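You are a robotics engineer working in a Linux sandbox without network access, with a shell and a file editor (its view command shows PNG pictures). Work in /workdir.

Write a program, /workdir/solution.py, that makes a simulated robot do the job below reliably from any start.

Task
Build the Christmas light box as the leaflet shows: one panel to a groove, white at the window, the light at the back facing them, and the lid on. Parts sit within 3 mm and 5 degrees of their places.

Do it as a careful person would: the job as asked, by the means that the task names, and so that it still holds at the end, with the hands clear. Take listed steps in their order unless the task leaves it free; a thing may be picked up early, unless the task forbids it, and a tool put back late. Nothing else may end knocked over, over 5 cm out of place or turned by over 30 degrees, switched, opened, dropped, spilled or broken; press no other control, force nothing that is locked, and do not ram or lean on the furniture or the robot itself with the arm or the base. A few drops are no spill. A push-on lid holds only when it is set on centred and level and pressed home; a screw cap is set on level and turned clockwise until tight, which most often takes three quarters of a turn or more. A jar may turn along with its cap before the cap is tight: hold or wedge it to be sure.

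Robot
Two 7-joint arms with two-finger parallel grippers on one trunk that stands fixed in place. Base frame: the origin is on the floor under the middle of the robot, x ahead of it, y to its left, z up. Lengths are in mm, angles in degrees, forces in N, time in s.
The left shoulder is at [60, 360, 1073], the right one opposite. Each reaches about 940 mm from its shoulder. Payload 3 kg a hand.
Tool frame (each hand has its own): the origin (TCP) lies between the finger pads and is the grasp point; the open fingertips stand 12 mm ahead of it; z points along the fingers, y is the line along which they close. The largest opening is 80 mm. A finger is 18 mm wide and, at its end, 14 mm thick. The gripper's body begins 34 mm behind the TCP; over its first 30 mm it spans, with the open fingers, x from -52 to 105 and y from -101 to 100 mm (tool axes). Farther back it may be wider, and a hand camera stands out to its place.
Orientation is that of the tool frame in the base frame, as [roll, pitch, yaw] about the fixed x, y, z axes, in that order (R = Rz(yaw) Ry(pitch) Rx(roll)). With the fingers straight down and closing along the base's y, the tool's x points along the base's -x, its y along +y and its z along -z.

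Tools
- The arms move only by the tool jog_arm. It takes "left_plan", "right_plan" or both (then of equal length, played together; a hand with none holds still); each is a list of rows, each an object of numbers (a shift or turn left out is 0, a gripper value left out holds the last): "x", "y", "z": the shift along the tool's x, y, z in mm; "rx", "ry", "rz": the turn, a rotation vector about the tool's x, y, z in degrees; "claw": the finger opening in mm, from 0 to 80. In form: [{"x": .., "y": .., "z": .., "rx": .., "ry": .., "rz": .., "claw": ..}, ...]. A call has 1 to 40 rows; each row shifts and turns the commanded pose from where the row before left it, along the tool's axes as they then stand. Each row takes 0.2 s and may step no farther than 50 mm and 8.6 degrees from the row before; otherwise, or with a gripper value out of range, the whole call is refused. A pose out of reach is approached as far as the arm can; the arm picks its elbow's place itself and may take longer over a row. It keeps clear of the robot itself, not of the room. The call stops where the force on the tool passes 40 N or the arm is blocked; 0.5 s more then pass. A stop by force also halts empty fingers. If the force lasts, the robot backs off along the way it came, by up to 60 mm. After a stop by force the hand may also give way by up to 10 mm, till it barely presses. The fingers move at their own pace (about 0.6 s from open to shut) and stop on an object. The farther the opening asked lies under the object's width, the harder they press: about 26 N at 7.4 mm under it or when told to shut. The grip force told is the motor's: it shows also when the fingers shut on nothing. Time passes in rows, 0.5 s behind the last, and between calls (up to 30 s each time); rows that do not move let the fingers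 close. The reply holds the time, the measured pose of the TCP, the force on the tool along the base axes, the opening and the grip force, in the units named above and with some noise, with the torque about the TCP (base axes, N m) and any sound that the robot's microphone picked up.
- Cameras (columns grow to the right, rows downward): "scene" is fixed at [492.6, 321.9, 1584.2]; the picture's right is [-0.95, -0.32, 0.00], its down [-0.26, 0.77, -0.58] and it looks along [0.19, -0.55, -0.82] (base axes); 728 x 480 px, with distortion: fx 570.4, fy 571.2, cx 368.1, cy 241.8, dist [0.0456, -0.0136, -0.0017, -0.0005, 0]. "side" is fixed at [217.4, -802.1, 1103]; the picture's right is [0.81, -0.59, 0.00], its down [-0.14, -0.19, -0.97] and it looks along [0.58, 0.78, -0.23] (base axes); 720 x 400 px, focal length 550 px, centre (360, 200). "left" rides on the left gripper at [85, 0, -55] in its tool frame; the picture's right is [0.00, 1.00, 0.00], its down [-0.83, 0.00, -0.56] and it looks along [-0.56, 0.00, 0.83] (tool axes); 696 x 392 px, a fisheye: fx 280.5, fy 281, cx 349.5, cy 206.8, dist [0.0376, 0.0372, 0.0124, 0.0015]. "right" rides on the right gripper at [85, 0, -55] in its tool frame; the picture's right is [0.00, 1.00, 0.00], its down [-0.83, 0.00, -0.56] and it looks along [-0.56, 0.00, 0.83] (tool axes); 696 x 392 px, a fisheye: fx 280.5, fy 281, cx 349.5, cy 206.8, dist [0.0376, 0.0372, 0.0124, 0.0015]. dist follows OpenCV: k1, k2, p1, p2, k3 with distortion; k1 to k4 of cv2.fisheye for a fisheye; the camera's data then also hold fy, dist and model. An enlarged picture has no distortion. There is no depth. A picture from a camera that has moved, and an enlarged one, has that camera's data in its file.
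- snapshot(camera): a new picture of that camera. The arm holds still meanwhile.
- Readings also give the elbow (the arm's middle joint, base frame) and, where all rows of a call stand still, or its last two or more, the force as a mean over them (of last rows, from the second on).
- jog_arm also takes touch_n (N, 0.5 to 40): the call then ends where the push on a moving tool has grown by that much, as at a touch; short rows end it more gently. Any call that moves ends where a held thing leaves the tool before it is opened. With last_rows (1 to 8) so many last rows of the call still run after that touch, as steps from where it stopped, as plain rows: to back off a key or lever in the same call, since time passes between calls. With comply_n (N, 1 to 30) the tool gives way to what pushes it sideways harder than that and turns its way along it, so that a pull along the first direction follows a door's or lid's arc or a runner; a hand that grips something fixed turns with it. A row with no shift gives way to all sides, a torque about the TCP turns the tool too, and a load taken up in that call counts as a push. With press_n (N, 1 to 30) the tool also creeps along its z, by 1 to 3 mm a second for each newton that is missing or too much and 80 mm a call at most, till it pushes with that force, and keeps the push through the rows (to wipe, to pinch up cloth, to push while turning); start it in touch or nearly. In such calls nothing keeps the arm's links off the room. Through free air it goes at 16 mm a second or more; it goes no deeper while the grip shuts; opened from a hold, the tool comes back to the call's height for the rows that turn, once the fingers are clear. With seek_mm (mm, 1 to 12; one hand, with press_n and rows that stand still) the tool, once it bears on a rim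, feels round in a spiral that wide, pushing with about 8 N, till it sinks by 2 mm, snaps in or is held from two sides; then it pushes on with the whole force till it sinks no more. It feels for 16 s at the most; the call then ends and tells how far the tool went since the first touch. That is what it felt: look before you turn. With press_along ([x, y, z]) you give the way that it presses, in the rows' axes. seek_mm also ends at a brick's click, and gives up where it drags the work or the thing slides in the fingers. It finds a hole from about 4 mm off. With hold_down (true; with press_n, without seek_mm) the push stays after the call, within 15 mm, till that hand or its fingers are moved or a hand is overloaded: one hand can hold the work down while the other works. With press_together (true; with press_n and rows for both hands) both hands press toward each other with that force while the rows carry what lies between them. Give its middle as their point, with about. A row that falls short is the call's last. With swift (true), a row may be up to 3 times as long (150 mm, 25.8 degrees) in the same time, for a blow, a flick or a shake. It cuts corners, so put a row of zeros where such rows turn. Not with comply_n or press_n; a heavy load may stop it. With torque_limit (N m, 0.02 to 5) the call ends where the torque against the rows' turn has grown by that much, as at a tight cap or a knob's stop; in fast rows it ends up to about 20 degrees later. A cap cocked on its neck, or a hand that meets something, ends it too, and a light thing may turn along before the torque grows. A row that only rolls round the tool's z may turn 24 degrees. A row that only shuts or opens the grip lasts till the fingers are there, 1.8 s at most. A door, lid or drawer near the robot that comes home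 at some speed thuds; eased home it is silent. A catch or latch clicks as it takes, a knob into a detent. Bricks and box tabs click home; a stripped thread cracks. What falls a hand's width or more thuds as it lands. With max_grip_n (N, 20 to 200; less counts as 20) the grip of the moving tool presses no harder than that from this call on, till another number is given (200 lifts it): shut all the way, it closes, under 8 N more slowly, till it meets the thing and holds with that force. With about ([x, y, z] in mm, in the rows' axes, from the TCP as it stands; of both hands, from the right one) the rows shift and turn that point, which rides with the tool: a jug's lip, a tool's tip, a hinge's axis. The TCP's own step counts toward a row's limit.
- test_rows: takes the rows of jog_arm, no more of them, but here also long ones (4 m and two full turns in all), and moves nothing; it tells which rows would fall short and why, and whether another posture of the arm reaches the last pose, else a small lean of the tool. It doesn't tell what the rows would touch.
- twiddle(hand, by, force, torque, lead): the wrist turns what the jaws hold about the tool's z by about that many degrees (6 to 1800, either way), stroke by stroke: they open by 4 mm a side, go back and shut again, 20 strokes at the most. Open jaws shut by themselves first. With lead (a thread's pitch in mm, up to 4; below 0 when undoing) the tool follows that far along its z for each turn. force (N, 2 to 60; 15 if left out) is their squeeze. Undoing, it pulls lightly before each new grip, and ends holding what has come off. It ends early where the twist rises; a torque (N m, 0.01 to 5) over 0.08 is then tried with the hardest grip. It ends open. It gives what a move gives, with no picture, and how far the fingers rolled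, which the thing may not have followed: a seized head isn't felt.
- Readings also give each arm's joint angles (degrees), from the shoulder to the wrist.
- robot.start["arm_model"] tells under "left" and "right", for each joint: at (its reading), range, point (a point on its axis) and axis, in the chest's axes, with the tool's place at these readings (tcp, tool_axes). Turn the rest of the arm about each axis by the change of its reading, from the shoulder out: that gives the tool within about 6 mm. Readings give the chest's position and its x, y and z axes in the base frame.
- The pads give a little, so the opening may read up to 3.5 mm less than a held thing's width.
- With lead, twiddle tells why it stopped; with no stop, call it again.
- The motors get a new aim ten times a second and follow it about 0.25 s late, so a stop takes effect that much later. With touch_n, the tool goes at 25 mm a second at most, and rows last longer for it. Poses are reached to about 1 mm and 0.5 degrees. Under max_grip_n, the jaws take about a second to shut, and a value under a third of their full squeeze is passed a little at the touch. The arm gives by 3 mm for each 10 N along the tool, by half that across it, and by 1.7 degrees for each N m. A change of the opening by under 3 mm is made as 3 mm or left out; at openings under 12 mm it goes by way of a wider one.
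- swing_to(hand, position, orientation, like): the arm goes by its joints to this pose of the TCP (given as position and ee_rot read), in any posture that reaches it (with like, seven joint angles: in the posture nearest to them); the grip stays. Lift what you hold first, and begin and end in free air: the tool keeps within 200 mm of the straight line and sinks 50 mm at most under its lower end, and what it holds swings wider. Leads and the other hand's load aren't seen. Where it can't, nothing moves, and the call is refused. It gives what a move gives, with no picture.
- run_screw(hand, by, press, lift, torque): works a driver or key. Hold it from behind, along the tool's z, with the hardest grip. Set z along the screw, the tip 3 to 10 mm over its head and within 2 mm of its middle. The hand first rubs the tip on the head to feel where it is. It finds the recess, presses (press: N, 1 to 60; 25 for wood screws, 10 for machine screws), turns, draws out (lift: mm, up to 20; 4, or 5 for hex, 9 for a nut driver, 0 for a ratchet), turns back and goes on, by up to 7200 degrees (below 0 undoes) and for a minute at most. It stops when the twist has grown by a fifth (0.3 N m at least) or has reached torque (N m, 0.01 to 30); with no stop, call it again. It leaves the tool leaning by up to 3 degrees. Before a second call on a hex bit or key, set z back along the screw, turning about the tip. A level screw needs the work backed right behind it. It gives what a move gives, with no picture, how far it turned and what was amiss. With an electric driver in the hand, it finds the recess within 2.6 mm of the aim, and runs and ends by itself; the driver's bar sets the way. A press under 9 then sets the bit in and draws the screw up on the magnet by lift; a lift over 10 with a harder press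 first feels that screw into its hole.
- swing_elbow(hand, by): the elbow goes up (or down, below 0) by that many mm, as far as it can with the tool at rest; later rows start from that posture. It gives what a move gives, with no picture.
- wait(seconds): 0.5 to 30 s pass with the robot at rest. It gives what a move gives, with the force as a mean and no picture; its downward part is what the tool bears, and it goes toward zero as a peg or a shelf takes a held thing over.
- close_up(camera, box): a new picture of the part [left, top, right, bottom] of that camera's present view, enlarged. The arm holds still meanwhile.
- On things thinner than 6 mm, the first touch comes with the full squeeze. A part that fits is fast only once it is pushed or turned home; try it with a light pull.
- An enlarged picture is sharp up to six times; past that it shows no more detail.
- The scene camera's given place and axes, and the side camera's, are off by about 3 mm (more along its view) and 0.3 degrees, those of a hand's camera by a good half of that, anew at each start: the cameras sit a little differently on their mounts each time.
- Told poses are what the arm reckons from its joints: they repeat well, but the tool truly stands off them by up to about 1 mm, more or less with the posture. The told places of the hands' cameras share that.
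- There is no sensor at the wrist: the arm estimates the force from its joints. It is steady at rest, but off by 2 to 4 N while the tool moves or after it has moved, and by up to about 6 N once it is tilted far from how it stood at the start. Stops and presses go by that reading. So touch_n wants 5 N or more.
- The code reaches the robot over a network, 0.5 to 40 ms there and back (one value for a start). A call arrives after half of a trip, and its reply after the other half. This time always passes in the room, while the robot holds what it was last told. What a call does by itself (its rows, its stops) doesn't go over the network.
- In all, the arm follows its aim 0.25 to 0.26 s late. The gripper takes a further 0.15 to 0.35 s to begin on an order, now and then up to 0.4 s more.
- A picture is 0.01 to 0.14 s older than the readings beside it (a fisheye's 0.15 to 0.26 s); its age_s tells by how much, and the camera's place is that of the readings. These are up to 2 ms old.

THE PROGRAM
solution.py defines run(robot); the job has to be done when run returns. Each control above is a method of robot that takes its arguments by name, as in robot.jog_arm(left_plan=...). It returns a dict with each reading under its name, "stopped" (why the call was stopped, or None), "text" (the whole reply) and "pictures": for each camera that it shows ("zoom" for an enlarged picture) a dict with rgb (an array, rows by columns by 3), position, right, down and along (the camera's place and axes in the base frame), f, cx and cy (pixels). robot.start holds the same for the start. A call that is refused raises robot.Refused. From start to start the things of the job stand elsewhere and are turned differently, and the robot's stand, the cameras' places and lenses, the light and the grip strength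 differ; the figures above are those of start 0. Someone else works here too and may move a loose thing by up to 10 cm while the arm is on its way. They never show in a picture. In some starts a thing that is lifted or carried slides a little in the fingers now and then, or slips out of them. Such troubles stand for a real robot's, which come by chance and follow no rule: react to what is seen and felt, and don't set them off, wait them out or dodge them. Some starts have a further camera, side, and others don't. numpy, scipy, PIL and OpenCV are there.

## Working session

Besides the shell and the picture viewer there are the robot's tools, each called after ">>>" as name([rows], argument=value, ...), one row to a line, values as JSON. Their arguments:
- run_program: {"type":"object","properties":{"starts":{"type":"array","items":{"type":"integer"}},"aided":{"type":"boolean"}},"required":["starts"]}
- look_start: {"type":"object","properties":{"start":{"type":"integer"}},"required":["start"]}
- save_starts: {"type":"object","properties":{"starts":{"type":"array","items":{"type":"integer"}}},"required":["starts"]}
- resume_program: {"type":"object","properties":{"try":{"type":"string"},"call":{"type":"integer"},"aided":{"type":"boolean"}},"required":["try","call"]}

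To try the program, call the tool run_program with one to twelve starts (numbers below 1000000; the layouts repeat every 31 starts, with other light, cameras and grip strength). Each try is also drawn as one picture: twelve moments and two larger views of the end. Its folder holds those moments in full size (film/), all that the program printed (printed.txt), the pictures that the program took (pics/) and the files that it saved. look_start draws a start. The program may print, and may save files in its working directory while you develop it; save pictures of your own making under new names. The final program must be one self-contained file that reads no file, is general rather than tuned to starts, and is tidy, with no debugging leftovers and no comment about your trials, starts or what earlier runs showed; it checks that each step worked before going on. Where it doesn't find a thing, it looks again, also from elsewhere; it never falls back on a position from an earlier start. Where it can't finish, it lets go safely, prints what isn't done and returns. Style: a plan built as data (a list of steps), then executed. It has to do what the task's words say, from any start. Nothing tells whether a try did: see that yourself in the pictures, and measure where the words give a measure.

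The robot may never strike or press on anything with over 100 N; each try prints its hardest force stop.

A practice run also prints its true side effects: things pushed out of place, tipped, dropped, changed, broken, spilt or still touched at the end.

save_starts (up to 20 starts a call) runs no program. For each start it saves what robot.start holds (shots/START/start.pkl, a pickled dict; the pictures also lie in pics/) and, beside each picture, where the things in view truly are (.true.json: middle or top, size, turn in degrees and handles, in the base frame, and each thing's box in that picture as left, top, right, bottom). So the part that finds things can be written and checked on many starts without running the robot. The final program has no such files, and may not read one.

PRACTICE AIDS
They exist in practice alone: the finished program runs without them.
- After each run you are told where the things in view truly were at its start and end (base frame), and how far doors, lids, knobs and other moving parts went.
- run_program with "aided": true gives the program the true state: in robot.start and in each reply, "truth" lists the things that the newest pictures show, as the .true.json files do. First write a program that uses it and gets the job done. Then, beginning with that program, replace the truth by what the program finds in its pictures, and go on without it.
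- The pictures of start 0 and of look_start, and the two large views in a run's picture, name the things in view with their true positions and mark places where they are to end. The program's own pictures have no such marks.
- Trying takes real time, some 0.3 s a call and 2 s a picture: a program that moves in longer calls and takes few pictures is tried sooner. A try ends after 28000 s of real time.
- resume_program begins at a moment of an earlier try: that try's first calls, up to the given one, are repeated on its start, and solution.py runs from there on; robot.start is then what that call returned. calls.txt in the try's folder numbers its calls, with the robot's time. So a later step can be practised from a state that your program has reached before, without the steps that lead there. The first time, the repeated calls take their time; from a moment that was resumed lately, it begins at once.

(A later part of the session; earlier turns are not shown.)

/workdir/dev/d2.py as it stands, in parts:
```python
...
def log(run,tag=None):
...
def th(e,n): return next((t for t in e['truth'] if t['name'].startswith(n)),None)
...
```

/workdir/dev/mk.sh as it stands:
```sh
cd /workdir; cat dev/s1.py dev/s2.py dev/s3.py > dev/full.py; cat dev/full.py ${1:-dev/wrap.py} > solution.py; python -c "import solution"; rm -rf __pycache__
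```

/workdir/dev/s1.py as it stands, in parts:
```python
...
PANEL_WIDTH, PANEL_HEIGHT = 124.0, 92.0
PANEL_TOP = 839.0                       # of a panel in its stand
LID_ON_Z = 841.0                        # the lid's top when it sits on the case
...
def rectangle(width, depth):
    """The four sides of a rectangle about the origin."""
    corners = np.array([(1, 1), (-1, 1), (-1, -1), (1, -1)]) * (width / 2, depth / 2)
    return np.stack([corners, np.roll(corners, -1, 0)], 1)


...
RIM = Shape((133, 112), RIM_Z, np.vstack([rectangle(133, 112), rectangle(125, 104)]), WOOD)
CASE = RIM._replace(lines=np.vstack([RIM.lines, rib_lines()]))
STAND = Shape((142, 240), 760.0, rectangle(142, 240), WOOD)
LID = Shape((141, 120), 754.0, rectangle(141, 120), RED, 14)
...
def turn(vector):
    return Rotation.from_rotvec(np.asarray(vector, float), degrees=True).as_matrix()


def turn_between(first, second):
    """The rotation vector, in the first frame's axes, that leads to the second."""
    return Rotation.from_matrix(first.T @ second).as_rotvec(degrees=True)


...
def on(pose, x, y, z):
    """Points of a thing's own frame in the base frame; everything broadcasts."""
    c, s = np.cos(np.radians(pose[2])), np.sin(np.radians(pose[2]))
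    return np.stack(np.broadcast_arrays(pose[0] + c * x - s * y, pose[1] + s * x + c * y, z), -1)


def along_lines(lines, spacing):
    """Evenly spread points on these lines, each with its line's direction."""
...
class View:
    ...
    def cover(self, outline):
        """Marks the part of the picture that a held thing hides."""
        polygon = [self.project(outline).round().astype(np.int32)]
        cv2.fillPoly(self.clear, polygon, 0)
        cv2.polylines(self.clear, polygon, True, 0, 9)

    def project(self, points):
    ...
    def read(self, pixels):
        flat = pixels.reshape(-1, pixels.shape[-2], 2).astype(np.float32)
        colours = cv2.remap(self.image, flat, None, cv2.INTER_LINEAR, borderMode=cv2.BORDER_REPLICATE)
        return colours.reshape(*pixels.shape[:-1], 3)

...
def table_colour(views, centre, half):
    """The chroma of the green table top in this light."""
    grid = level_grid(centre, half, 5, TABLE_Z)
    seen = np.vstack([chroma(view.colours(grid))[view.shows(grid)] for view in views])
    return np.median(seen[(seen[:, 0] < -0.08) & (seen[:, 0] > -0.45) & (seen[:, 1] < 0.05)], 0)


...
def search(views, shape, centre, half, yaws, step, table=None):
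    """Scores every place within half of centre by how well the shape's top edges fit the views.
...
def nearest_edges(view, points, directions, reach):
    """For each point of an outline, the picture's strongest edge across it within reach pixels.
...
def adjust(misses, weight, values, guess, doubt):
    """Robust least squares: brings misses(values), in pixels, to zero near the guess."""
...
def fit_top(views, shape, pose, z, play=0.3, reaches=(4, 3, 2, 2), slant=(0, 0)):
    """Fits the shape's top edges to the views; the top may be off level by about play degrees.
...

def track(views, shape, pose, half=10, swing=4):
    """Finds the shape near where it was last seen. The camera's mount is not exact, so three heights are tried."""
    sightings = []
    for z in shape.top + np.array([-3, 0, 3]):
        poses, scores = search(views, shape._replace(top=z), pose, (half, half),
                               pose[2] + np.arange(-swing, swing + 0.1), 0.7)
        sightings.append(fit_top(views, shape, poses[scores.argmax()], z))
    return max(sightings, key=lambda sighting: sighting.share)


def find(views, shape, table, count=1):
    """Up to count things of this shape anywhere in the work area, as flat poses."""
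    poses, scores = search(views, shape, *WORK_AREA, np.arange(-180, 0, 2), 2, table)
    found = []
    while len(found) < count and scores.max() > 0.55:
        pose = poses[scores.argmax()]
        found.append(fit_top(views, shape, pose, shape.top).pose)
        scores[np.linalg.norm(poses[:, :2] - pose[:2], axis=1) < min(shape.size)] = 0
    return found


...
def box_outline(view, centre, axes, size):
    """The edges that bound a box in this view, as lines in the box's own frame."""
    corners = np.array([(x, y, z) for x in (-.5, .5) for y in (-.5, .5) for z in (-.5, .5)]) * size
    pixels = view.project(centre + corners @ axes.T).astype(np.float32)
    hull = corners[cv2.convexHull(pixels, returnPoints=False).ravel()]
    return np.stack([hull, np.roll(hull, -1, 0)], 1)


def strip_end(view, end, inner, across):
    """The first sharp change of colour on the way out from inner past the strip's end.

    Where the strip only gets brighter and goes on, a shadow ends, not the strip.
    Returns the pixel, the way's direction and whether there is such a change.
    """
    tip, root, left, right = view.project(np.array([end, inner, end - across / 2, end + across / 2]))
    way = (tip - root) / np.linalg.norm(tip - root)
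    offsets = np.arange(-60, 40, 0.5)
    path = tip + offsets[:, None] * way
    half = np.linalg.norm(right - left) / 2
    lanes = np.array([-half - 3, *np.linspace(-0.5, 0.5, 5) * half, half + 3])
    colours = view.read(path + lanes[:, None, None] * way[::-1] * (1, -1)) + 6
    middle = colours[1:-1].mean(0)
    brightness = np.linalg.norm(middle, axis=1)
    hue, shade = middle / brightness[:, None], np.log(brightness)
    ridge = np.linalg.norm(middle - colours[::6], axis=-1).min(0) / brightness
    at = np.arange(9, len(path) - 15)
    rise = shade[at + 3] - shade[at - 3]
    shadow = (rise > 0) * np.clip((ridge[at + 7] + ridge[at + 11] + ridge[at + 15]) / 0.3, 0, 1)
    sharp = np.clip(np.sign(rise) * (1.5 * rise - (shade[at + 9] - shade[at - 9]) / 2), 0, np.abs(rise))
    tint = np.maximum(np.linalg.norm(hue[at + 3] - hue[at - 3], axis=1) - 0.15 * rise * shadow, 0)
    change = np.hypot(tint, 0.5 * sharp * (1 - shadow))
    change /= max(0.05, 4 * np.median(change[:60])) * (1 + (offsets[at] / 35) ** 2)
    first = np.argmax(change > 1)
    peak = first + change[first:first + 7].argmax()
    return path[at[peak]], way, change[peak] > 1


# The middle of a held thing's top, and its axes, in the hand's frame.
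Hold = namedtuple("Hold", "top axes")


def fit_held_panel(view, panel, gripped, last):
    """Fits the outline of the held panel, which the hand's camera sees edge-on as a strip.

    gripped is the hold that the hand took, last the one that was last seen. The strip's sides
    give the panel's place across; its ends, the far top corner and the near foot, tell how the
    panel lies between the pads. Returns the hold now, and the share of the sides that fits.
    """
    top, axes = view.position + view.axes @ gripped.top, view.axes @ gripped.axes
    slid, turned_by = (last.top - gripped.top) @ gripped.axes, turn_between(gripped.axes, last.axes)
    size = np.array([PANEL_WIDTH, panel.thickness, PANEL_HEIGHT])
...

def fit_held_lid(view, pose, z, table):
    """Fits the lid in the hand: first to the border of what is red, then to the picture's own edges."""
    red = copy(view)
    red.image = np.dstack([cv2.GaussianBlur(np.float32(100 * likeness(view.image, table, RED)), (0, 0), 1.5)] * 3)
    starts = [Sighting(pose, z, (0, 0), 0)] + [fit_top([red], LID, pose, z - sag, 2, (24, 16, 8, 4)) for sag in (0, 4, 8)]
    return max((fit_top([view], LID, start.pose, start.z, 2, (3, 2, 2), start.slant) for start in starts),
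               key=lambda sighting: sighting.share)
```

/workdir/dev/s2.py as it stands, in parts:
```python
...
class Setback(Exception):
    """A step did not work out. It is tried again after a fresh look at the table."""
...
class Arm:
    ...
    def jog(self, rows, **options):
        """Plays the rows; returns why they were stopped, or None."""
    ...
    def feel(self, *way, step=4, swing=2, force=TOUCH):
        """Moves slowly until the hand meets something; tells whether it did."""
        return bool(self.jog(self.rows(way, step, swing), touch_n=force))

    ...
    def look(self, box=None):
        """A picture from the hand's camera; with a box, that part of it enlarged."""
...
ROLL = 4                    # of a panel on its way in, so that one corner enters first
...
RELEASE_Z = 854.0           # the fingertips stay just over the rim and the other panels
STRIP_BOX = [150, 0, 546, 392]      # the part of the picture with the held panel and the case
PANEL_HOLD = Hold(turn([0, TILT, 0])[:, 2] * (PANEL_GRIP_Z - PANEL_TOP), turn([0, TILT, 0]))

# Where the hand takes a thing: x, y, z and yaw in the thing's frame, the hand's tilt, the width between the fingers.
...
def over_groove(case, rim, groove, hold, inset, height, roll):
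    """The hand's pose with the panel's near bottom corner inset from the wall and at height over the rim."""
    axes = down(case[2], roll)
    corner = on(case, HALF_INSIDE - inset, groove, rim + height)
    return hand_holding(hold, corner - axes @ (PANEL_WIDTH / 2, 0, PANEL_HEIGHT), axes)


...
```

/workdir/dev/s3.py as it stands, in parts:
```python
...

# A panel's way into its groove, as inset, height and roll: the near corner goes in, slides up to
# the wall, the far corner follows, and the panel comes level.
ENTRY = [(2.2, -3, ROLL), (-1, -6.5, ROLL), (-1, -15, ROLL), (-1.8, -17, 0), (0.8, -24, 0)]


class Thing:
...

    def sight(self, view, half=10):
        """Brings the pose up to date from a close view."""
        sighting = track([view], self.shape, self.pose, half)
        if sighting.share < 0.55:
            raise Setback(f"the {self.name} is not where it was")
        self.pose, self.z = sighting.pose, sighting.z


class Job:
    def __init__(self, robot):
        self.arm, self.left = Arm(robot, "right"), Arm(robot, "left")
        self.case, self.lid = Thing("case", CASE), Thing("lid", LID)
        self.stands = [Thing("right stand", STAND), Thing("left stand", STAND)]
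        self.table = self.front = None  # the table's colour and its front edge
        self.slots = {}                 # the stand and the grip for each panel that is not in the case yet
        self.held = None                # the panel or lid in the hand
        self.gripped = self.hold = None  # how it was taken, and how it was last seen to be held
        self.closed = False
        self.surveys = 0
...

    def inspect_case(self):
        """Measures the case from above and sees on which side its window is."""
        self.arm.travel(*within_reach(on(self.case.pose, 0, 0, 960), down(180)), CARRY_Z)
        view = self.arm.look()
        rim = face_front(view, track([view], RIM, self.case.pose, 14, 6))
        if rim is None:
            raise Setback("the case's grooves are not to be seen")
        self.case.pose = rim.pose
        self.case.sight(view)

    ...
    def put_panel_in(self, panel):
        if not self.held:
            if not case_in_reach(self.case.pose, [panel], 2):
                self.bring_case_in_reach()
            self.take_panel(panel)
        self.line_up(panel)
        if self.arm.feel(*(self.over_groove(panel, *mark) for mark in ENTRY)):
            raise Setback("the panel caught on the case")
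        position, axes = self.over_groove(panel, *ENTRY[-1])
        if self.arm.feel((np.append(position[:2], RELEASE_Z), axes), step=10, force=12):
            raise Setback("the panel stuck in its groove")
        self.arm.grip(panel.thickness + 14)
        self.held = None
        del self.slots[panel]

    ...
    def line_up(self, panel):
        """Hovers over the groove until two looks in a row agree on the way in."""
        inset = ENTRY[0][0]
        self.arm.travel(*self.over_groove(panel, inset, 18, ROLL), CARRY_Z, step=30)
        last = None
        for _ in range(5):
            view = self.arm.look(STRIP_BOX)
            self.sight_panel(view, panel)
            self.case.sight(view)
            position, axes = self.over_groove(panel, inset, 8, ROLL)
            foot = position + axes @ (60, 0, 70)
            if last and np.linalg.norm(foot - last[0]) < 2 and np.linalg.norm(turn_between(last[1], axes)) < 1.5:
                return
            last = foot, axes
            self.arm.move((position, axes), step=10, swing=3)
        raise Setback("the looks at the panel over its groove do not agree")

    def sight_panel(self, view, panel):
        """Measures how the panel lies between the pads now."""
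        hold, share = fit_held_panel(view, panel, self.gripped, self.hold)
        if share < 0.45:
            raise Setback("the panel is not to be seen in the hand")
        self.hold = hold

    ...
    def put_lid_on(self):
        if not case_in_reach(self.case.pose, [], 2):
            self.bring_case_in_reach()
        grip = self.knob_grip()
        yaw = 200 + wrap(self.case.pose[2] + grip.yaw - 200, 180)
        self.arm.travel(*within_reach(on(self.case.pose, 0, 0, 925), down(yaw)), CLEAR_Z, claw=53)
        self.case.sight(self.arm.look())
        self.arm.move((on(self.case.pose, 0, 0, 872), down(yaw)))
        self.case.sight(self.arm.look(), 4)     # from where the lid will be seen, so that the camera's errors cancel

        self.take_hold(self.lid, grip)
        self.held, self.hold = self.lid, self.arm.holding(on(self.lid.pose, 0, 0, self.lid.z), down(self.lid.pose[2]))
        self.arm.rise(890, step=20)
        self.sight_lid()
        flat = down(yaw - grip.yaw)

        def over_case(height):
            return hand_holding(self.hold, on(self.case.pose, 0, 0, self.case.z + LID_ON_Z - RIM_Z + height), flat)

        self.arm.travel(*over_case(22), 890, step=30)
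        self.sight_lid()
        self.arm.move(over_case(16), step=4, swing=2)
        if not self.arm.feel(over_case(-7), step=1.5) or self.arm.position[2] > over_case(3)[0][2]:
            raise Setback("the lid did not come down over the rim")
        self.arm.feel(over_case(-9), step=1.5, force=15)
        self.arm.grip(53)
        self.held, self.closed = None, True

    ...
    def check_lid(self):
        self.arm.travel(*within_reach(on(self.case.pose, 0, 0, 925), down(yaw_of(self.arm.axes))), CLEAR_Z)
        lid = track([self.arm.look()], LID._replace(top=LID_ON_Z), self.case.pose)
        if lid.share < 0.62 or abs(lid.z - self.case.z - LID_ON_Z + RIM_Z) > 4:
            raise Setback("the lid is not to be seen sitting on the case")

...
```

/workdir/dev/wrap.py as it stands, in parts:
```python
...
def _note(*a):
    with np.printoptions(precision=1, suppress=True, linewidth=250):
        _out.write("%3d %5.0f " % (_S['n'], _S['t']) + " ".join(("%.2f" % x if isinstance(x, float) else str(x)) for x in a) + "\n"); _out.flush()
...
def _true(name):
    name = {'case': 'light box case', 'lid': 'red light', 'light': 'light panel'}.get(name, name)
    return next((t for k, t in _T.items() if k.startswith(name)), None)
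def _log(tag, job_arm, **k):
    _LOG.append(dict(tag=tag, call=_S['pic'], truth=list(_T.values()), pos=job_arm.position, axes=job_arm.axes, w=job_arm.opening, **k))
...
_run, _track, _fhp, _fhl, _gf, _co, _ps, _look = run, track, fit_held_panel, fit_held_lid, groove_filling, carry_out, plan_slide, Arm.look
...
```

View /tmp/a.png

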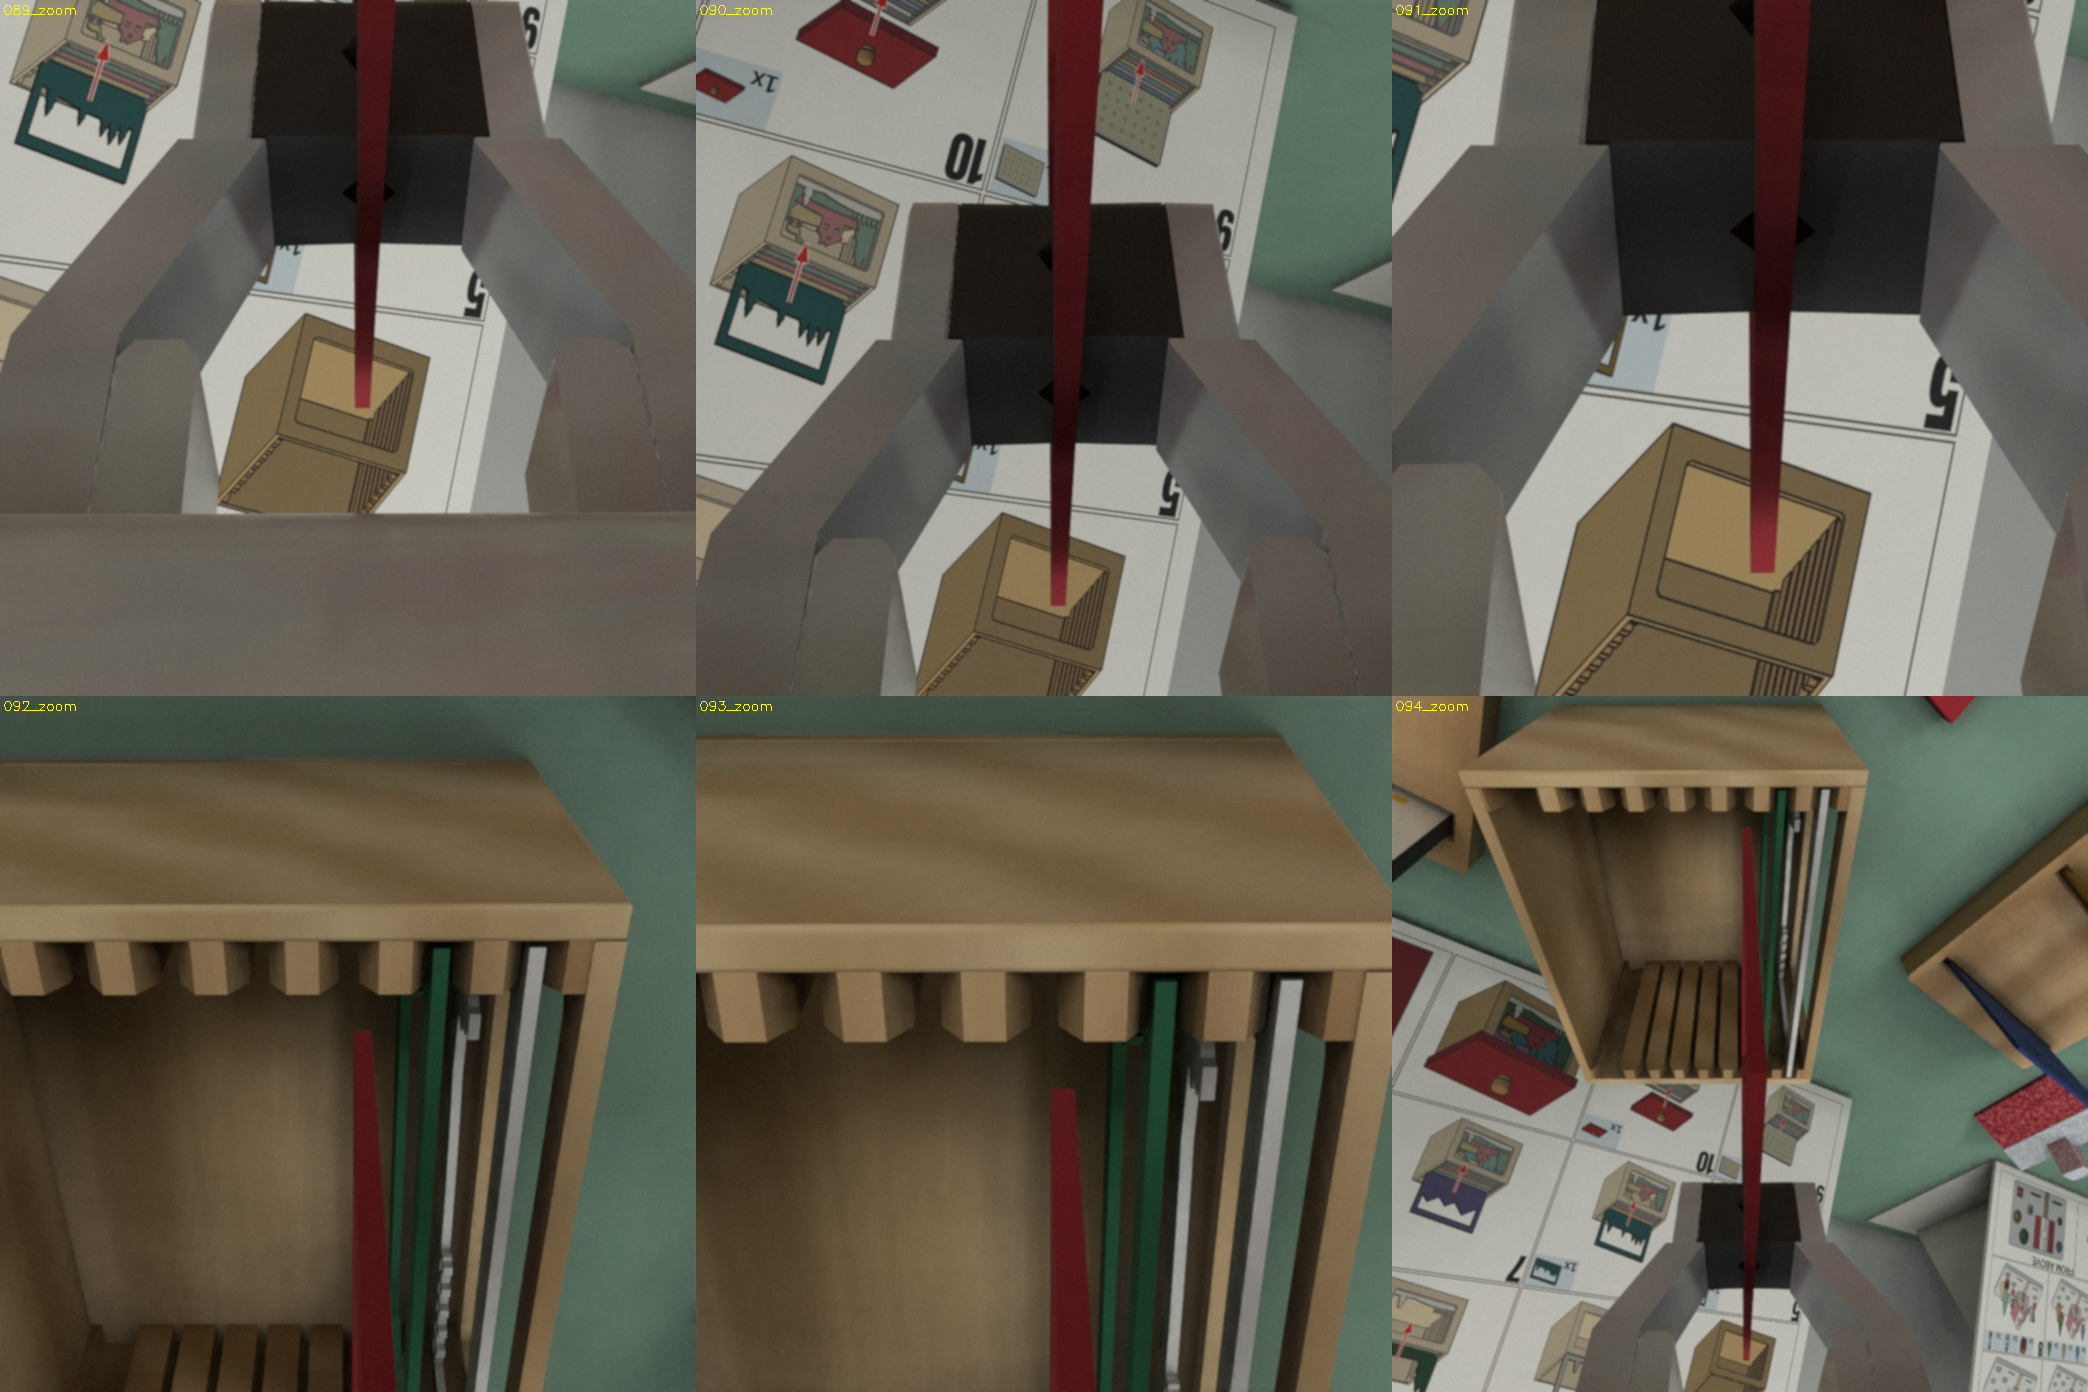

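```bash
cd /workdir/dev; python - <<'E'
import re
s=open('s1.py').read()
a=s.index('def track(');b=s.index('def find(')
s=s[:a]+'''def track(view, shape, pose, table, half=10, swing=4):
    """Finds the shape near where it was last seen. The camera's mount is not exact, so three heights are tried."""
    sightings = []
    for z in shape.top + np.array([-3, 0, 3]):
        poses, scores = search([view], shape._replace(top=z), pose, (half, half),
                               pose[2] + np.arange(-swing, swing + 0.1), 0.7, table)
        sightings.append(fit_top([view], shape, poses[scores.argmax()], z))
    return max(sightings, key=lambda sighting: sighting.share)


'''+s[b:]
a=s.index('def strip_end(');b=s.index('def fit_held_lid(')
s=s[:a]+'''def strip_end(view, end, inner, across):
    """The first sharp change of colour on the way out from inner past the strip's end.

    Where the strip only gets brighter and goes on, a shadow ends, not the strip.
    Returns the pixel, the way's direction and whether there is such a change.
    """
    tip, root, left, right = view.project(np.array([end, inner, end - across / 2, end + across / 2]))
    way = (tip - root) / np.linalg.norm(tip - root)
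    offsets = np.arange(-150, 110, 0.7)
    path = tip + offsets[:, None] * way
    half = np.linalg.norm(right - left) / 2
    lanes = np.array([-half - 5, *np.linspace(-0.5, 0.5, 5) * half, half + 5])
    colours = view.read(path + lanes[:, None, None] * way[::-1] * (1, -1)) + 6
    middle = colours[1:-1].mean(0)
    brightness = np.linalg.norm(middle, axis=1)
    hue, shade = middle / brightness[:, None], np.log(brightness)
    ridge = np.linalg.norm(middle - colours[::6], axis=-1).min(0) / brightness
    at = np.arange(9, len(path) - 15)
    rise = shade[at + 3] - shade[at - 3]
    shadow = (rise > 0) * np.clip((ridge[at + 7] + ridge[at + 11] + ridge[at + 15]) / 0.3, 0, 1)
    sharp = np.clip(np.sign(rise) * (1.5 * rise - (shade[at + 9] - shade[at - 9]) / 2), 0, np.abs(rise))
    tint = np.maximum(np.linalg.norm(hue[at + 3] - hue[at - 3], axis=1) - 0.15 * rise * shadow, 0)
    change = np.hypot(tint, 0.5 * sharp * (1 - shadow))
    change /= max(0.05, 4 * np.median(change[:100])) * (1 + (offsets[at] / 60) ** 2)
    first = np.argmax(change > 1)
    peak = first + change[first:first + 7].argmax()
    return path[at[peak]], way, change[peak] > 1


# The middle of a held thing's top, and its axes, in the hand's frame.
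Hold = namedtuple("Hold", "top axes")


def fit_held_panel(view, end_views, panel, gripped, last):
    """Fits the outline of the held panel, which the hand's camera sees edge-on as a strip.

    gripped is the hold that the hand took, last the one that was last seen. The strip's sides
    give the panel's place across; its ends, the far top corner and the near foot, tell how the
    panel lies between the pads. Returns the hold now, and the share of the sides that fits.
    """
    top, axes = view.position + view.axes @ gripped.top, view.axes @ gripped.axes
    slid, turned_by = (last.top - gripped.top) @ gripped.axes, turn_between(gripped.axes, last.axes)
    size = np.array([PANEL_WIDTH, panel.thickness, PANEL_HEIGHT])
    doubt = np.array([1.5, 2, 4, 1, 2, 1, 0.03, 0.3])      # shift, turn, thickness (share), blur (pixels)
    ends = np.array([(-0.5, 0, -0.5), (0.5, 0, 0.5 - panel.chamfer / PANEL_HEIGHT)]) * size
    corner = np.array([0.5, 0, -0.5]) * size

    def pose(v):
        turned = axes @ turn(v[3:6])
        return top + axes @ v[:3] + turned[:, 2] * size[2] / 2, turned

    def place(v, spots):
        middle, turned = pose(v)
        return middle + spots * (1, 1 + v[6], 1) @ turned.T

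    def sides(v):
        lines = box_outline(view, *pose(v), size)
        spots, directions = along_lines(lines[lines[:, 0, 1] == lines[:, 1, 1]], 0.25)
        rows = view.project(place(v, spots))[:, 1] // 2
        keep = (np.diff(rows, prepend=0) != 0) & (np.linalg.norm(spots[:, None] - ends, axis=2).min(1) > 12)
        return spots[keep], directions[keep]

    def contrast(v):
        pixels = view.project(place(v, sides(v)[0]))
        return np.minimum(np.linalg.norm(view.read(pixels + (1, 0)) - view.read(pixels - (1, 0)), axis=1), 25).mean()

    values = max((np.array([slid[0], y, slid[2] + z, lean, turned_by[1], 0, 0, 0]) for y in np.arange(-3.6, 3.7, 0.2)
                  for z in (-3, 0, 3, 7) for lean in (-0.5, 0, 0.5)), key=contrast)
    values[2] = slid[2]
    for reach in (5, 4, 3, 2, 2):
        spots, directions = sides(values)
        pixels, normals, weight = nearest_edges(view, place(values, spots), directions @ pose(values)[1].T, reach)
        tips = [strip_end(close, *place(values, np.array([end, corner])), axes[:, 1] * panel.thickness)
                for close, end in zip(end_views, ends)]

        def misses(v):
            beside = ((view.project(place(v, spots)) - pixels) * normals).sum(1)
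            beyond = [(close.project(end) - tip[0]) @ tip[1] for close, end, tip in zip(end_views, place(v, ends), tips)]
            return np.append(beside + v[7] * np.sign(normals[:, 0] * spots[:, 1]), np.divide(beyond, 50))

        trust = [400 * (tip[2] and reach < 5) for tip in tips]
        values = adjust(misses, np.append(0.1 * weight, trust), values, np.zeros(8), doubt)
    view.cover(place(values, box_outline(view, *pose(values), size)[:, 0]))
    share = np.mean(weight * (np.abs(misses(values)[:len(spots)]) < 1))
    return Hold(gripped.top + gripped.axes @ values[:3], gripped.axes @ turn(values[3:6])), share


def far_end_shift(view, panel, hold):
    """By how many mm the held panel's far top corner is off the place where the hold has it."""
    top, axes = view.position + view.axes @ hold.top, view.axes @ hold.axes
    end, corner = top + np.outer((-0.5, 0.5), axes[:, 0]) * PANEL_WIDTH
    pixel, way, found = strip_end(view, end, corner, axes[:, 1] * panel.thickness)
    return found * abs((view.project(end) - pixel) @ way) * ((end - view.origin) @ view.frame[2]) / view.focal[0]


'''+s[b:]
open('s1.py','w').write(s)

s=open('s2.py').read()
s=s.replace('''STRIP_BOX = [150, 0, 546, 392]      # the part of the picture with the held panel and the case
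''','''STRIP_BOX = [150, 0, 546, 392]      # the part of the picture with the held panel and the case
END_BOXES = [265, 330, 435, 392], [265, 0, 435, 150]        # with the panel's far top corner, and its near foot
''')
open('s2.py','w').write(s)

s=open('s3.py').read()
s=s.replace('''# A panel's way into its groove, as inset, height and roll: the near corner goes in, slides up to
# the wall, the far corner follows, and the panel comes level.
ENTRY = [(2.2, -3, ROLL), (-1, -6.5, ROLL), (-1, -15, ROLL), (-1.8, -17, 0), (0.8, -24, 0)]
''','''# A panel's way into its groove, as inset, height and roll: the near corner goes in and slides up to
# the wall; the far corner follows; the panel comes level.
INSET = 2.2
ENTRY = [[(INSET, -3, ROLL), (0, -6.5, ROLL)], [(0, -15, ROLL)], [(-0.6, -17, 0), (0.5, -24, 0)]]
''')
a=s.index('    def sight(self, view, half=10):');b=s.index('\n\nclass Job')
s=s[:a].rstrip()+'\n'+s[b:]
s=s.replace('''    def inspect_case(self):''','''    def sight(self, thing, half=10, view=None):
        """Brings the thing's pose up to date from a close view."""
        view = view or self.arm.look()
        for stand, grip in self.slots.values():
            x, z = along_lines(rectangle(PANEL_WIDTH, PANEL_TOP - STAND.top), 15)[0].T
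            view.cover(on(stand.pose, x, grip.y, z + (PANEL_TOP + STAND.top) / 2)) if stand is thing else None
        sighting = track(view, thing.shape, thing.pose, self.table, half)
        if sighting.share < 0.6:
            raise Setback(f"the {thing.name} is not where it was")
        thing.pose, thing.z = sighting.pose, sighting.z

    def inspect_case(self):''')
s=s.replace('''        for stand, grip in self.slots.values():
            x, z = along_lines(rectangle(PANEL_WIDTH, PANEL_TOP - STAND.top), 15)[0].T
            view.cover(on(stand.pose, x, grip.y, z + (PANEL_TOP + STAND.top) / 2)) if stand is thing else None
''','''        x, z = along_lines(rectangle(PANEL_WIDTH, PANEL_TOP - STAND.top), 15)[0].T
        for stand, grip in self.slots.values():
            if stand is thing:
                view.cover(on(stand.pose, x, grip.y, z + (PANEL_TOP + STAND.top) / 2))
''')
s=s.replace('track([view], RIM, self.case.pose, 14, 6)','track(view, RIM, self.case.pose, self.table, 14, 6)')
s=s.replace('track([self.arm.look()], LID._replace(top=LID_ON_Z), self.case.pose)','track(self.arm.look(), LID._replace(top=LID_ON_Z), self.case.pose, self.table)')
s=re.sub(r'([\w.]+)\.sight\(self\.arm\.look\(\), (\d+)\)',r'self.sight(\1, \2)',s)
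s=re.sub(r'([\w.]+)\.sight\(self\.arm\.look\(\)\)',r'self.sight(\1)',s)
s=s.replace('self.case.sight(view)','self.sight(self.case, view=view)')
s=s.replace('''        if self.arm.feel(*(self.over_groove(panel, *mark) for mark in ENTRY)):
            raise Setback("the panel caught on the case")
        position, axes = self.over_groove(panel, *ENTRY[-1])
''','''        for stage in ENTRY:
            if self.arm.feel(*(self.over_groove(panel, *mark) for mark in stage)):
                raise Setback("the panel caught on the case")
            if far_end_shift(self.arm.look(END_BOXES[0]), panel, self.hold) > 3.5:
                raise Setback("the panel turned in the fingers")
        position, axes = self.over_groove(panel, *ENTRY[-1][-1])
''')
s=s.replace('''        inset = ENTRY[0][0]
''','').replace('over_groove(panel, inset, 18, ROLL)','over_groove(panel, INSET, 18, ROLL)').replace('over_groove(panel, inset, 8, ROLL)','over_groove(panel, INSET, 8, ROLL)')
s=s.replace('''fit_held_panel(view, panel, self.gripped, self.hold)
        if share < 0.45:''','''fit_held_panel(view, [self.arm.look(box) for box in END_BOXES], panel, self.gripped, self.hold)
        if share < 0.55:''')
s=s.replace('''        self.arm.feel(over_case(-9), step=1.5, force=15)
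''','''        self.arm.jog([{"z": 1.2}] * 4 + [{"z": -1.2}] * 4)      # presses it home
''')
open('s3.py','w').write(s)

s=open('wrap.py').read()
s=s.replace('def fit_held_panel(view, panel, gripped, last):\n    h, share = _fhp(view, panel, gripped, last)','def fit_held_panel(view, ends, panel, gripped, last):\n    h, share = _fhp(view, ends, panel, gripped, last)')
s=s.replace('def fit_held_lid(view','''_fes = far_end_shift
def far_end_shift(view, panel, hold):
    d = _fes(view, panel, hold); t = _true(panel.name); _note('  far', float(d), '' if t is None else 'tilt %s' % t['tilt']); _log('far', _S['arm'], name=panel.name, hold=hold, d=float(d)); return d
def fit_held_lid(view''')
open('wrap.py','w').write(s)
E
grep -n "sight(" s3.py; cd ..; sh dev/mk.sh; cd dev; cat > t17.py <<'E'
from d2 import *
from multiprocessing import Pool
runs=[f'012_start{n}' for n in (1,7,12,17,31,6,11,15,19,2,8,21)]
E=[e for r in runs for e in log(r,'track') if 'stand' not in e['name']][::4]
def job(e):
    v=view(e);lid=e['name']=='lid'
    if v.fisheye is None: return None
    t=th(e,'red light box lid' if lid else 'light box case');T=np.array([*t['centre'][:2],t['yaw']])
    shape=(LID._replace(top=LID_ON_Z) if e['z']>800 else LID) if lid else CASE
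    tab=table_colour([v],(730,-170),(240,390))
    s=track(v,shape,e['pose']+(3,-3,1),tab);return [lid,*(s.pose-e['got']),s.share,e['share']]
if __name__=='__main__':
    with Pool(2) as p: R=np.array([r for r in p.map(job,E) if r is not None])
    np.set_printoptions(precision=2)
    for k in(0,1):
        r=R[R[:,0]==k];print(k,len(r),np.abs(r[:,1:4]).max(0),r[:,4].min(),r[:,5].min())
E
time python t17.py
```

```text
84:    def sight(self, thing, half=10, view=None):
104:        self.sight(self.case, view=view)
111:        self.sight(thing)
133:        self.sight(thing, 16)
186:        self.sight(stand)
194:        self.sight(stand, 25)
236:            self.sight(self.case, view=view)
255:        self.sight(self.case, view=view)
267:        self.sight(self.case)
269:        self.sight(self.case, 4)     # from where the lid will be seen, so that the camera's errors cancel
0 29 [0.03 0.01 0.  ] 0.8746072446870672 0.8691052888569079
1 7 [2.48 1.94 0.03] 0.6952461644222862 0.7298070271809896
real	0m9.438s
user	0m16.731s
sys	0m0.467s
```

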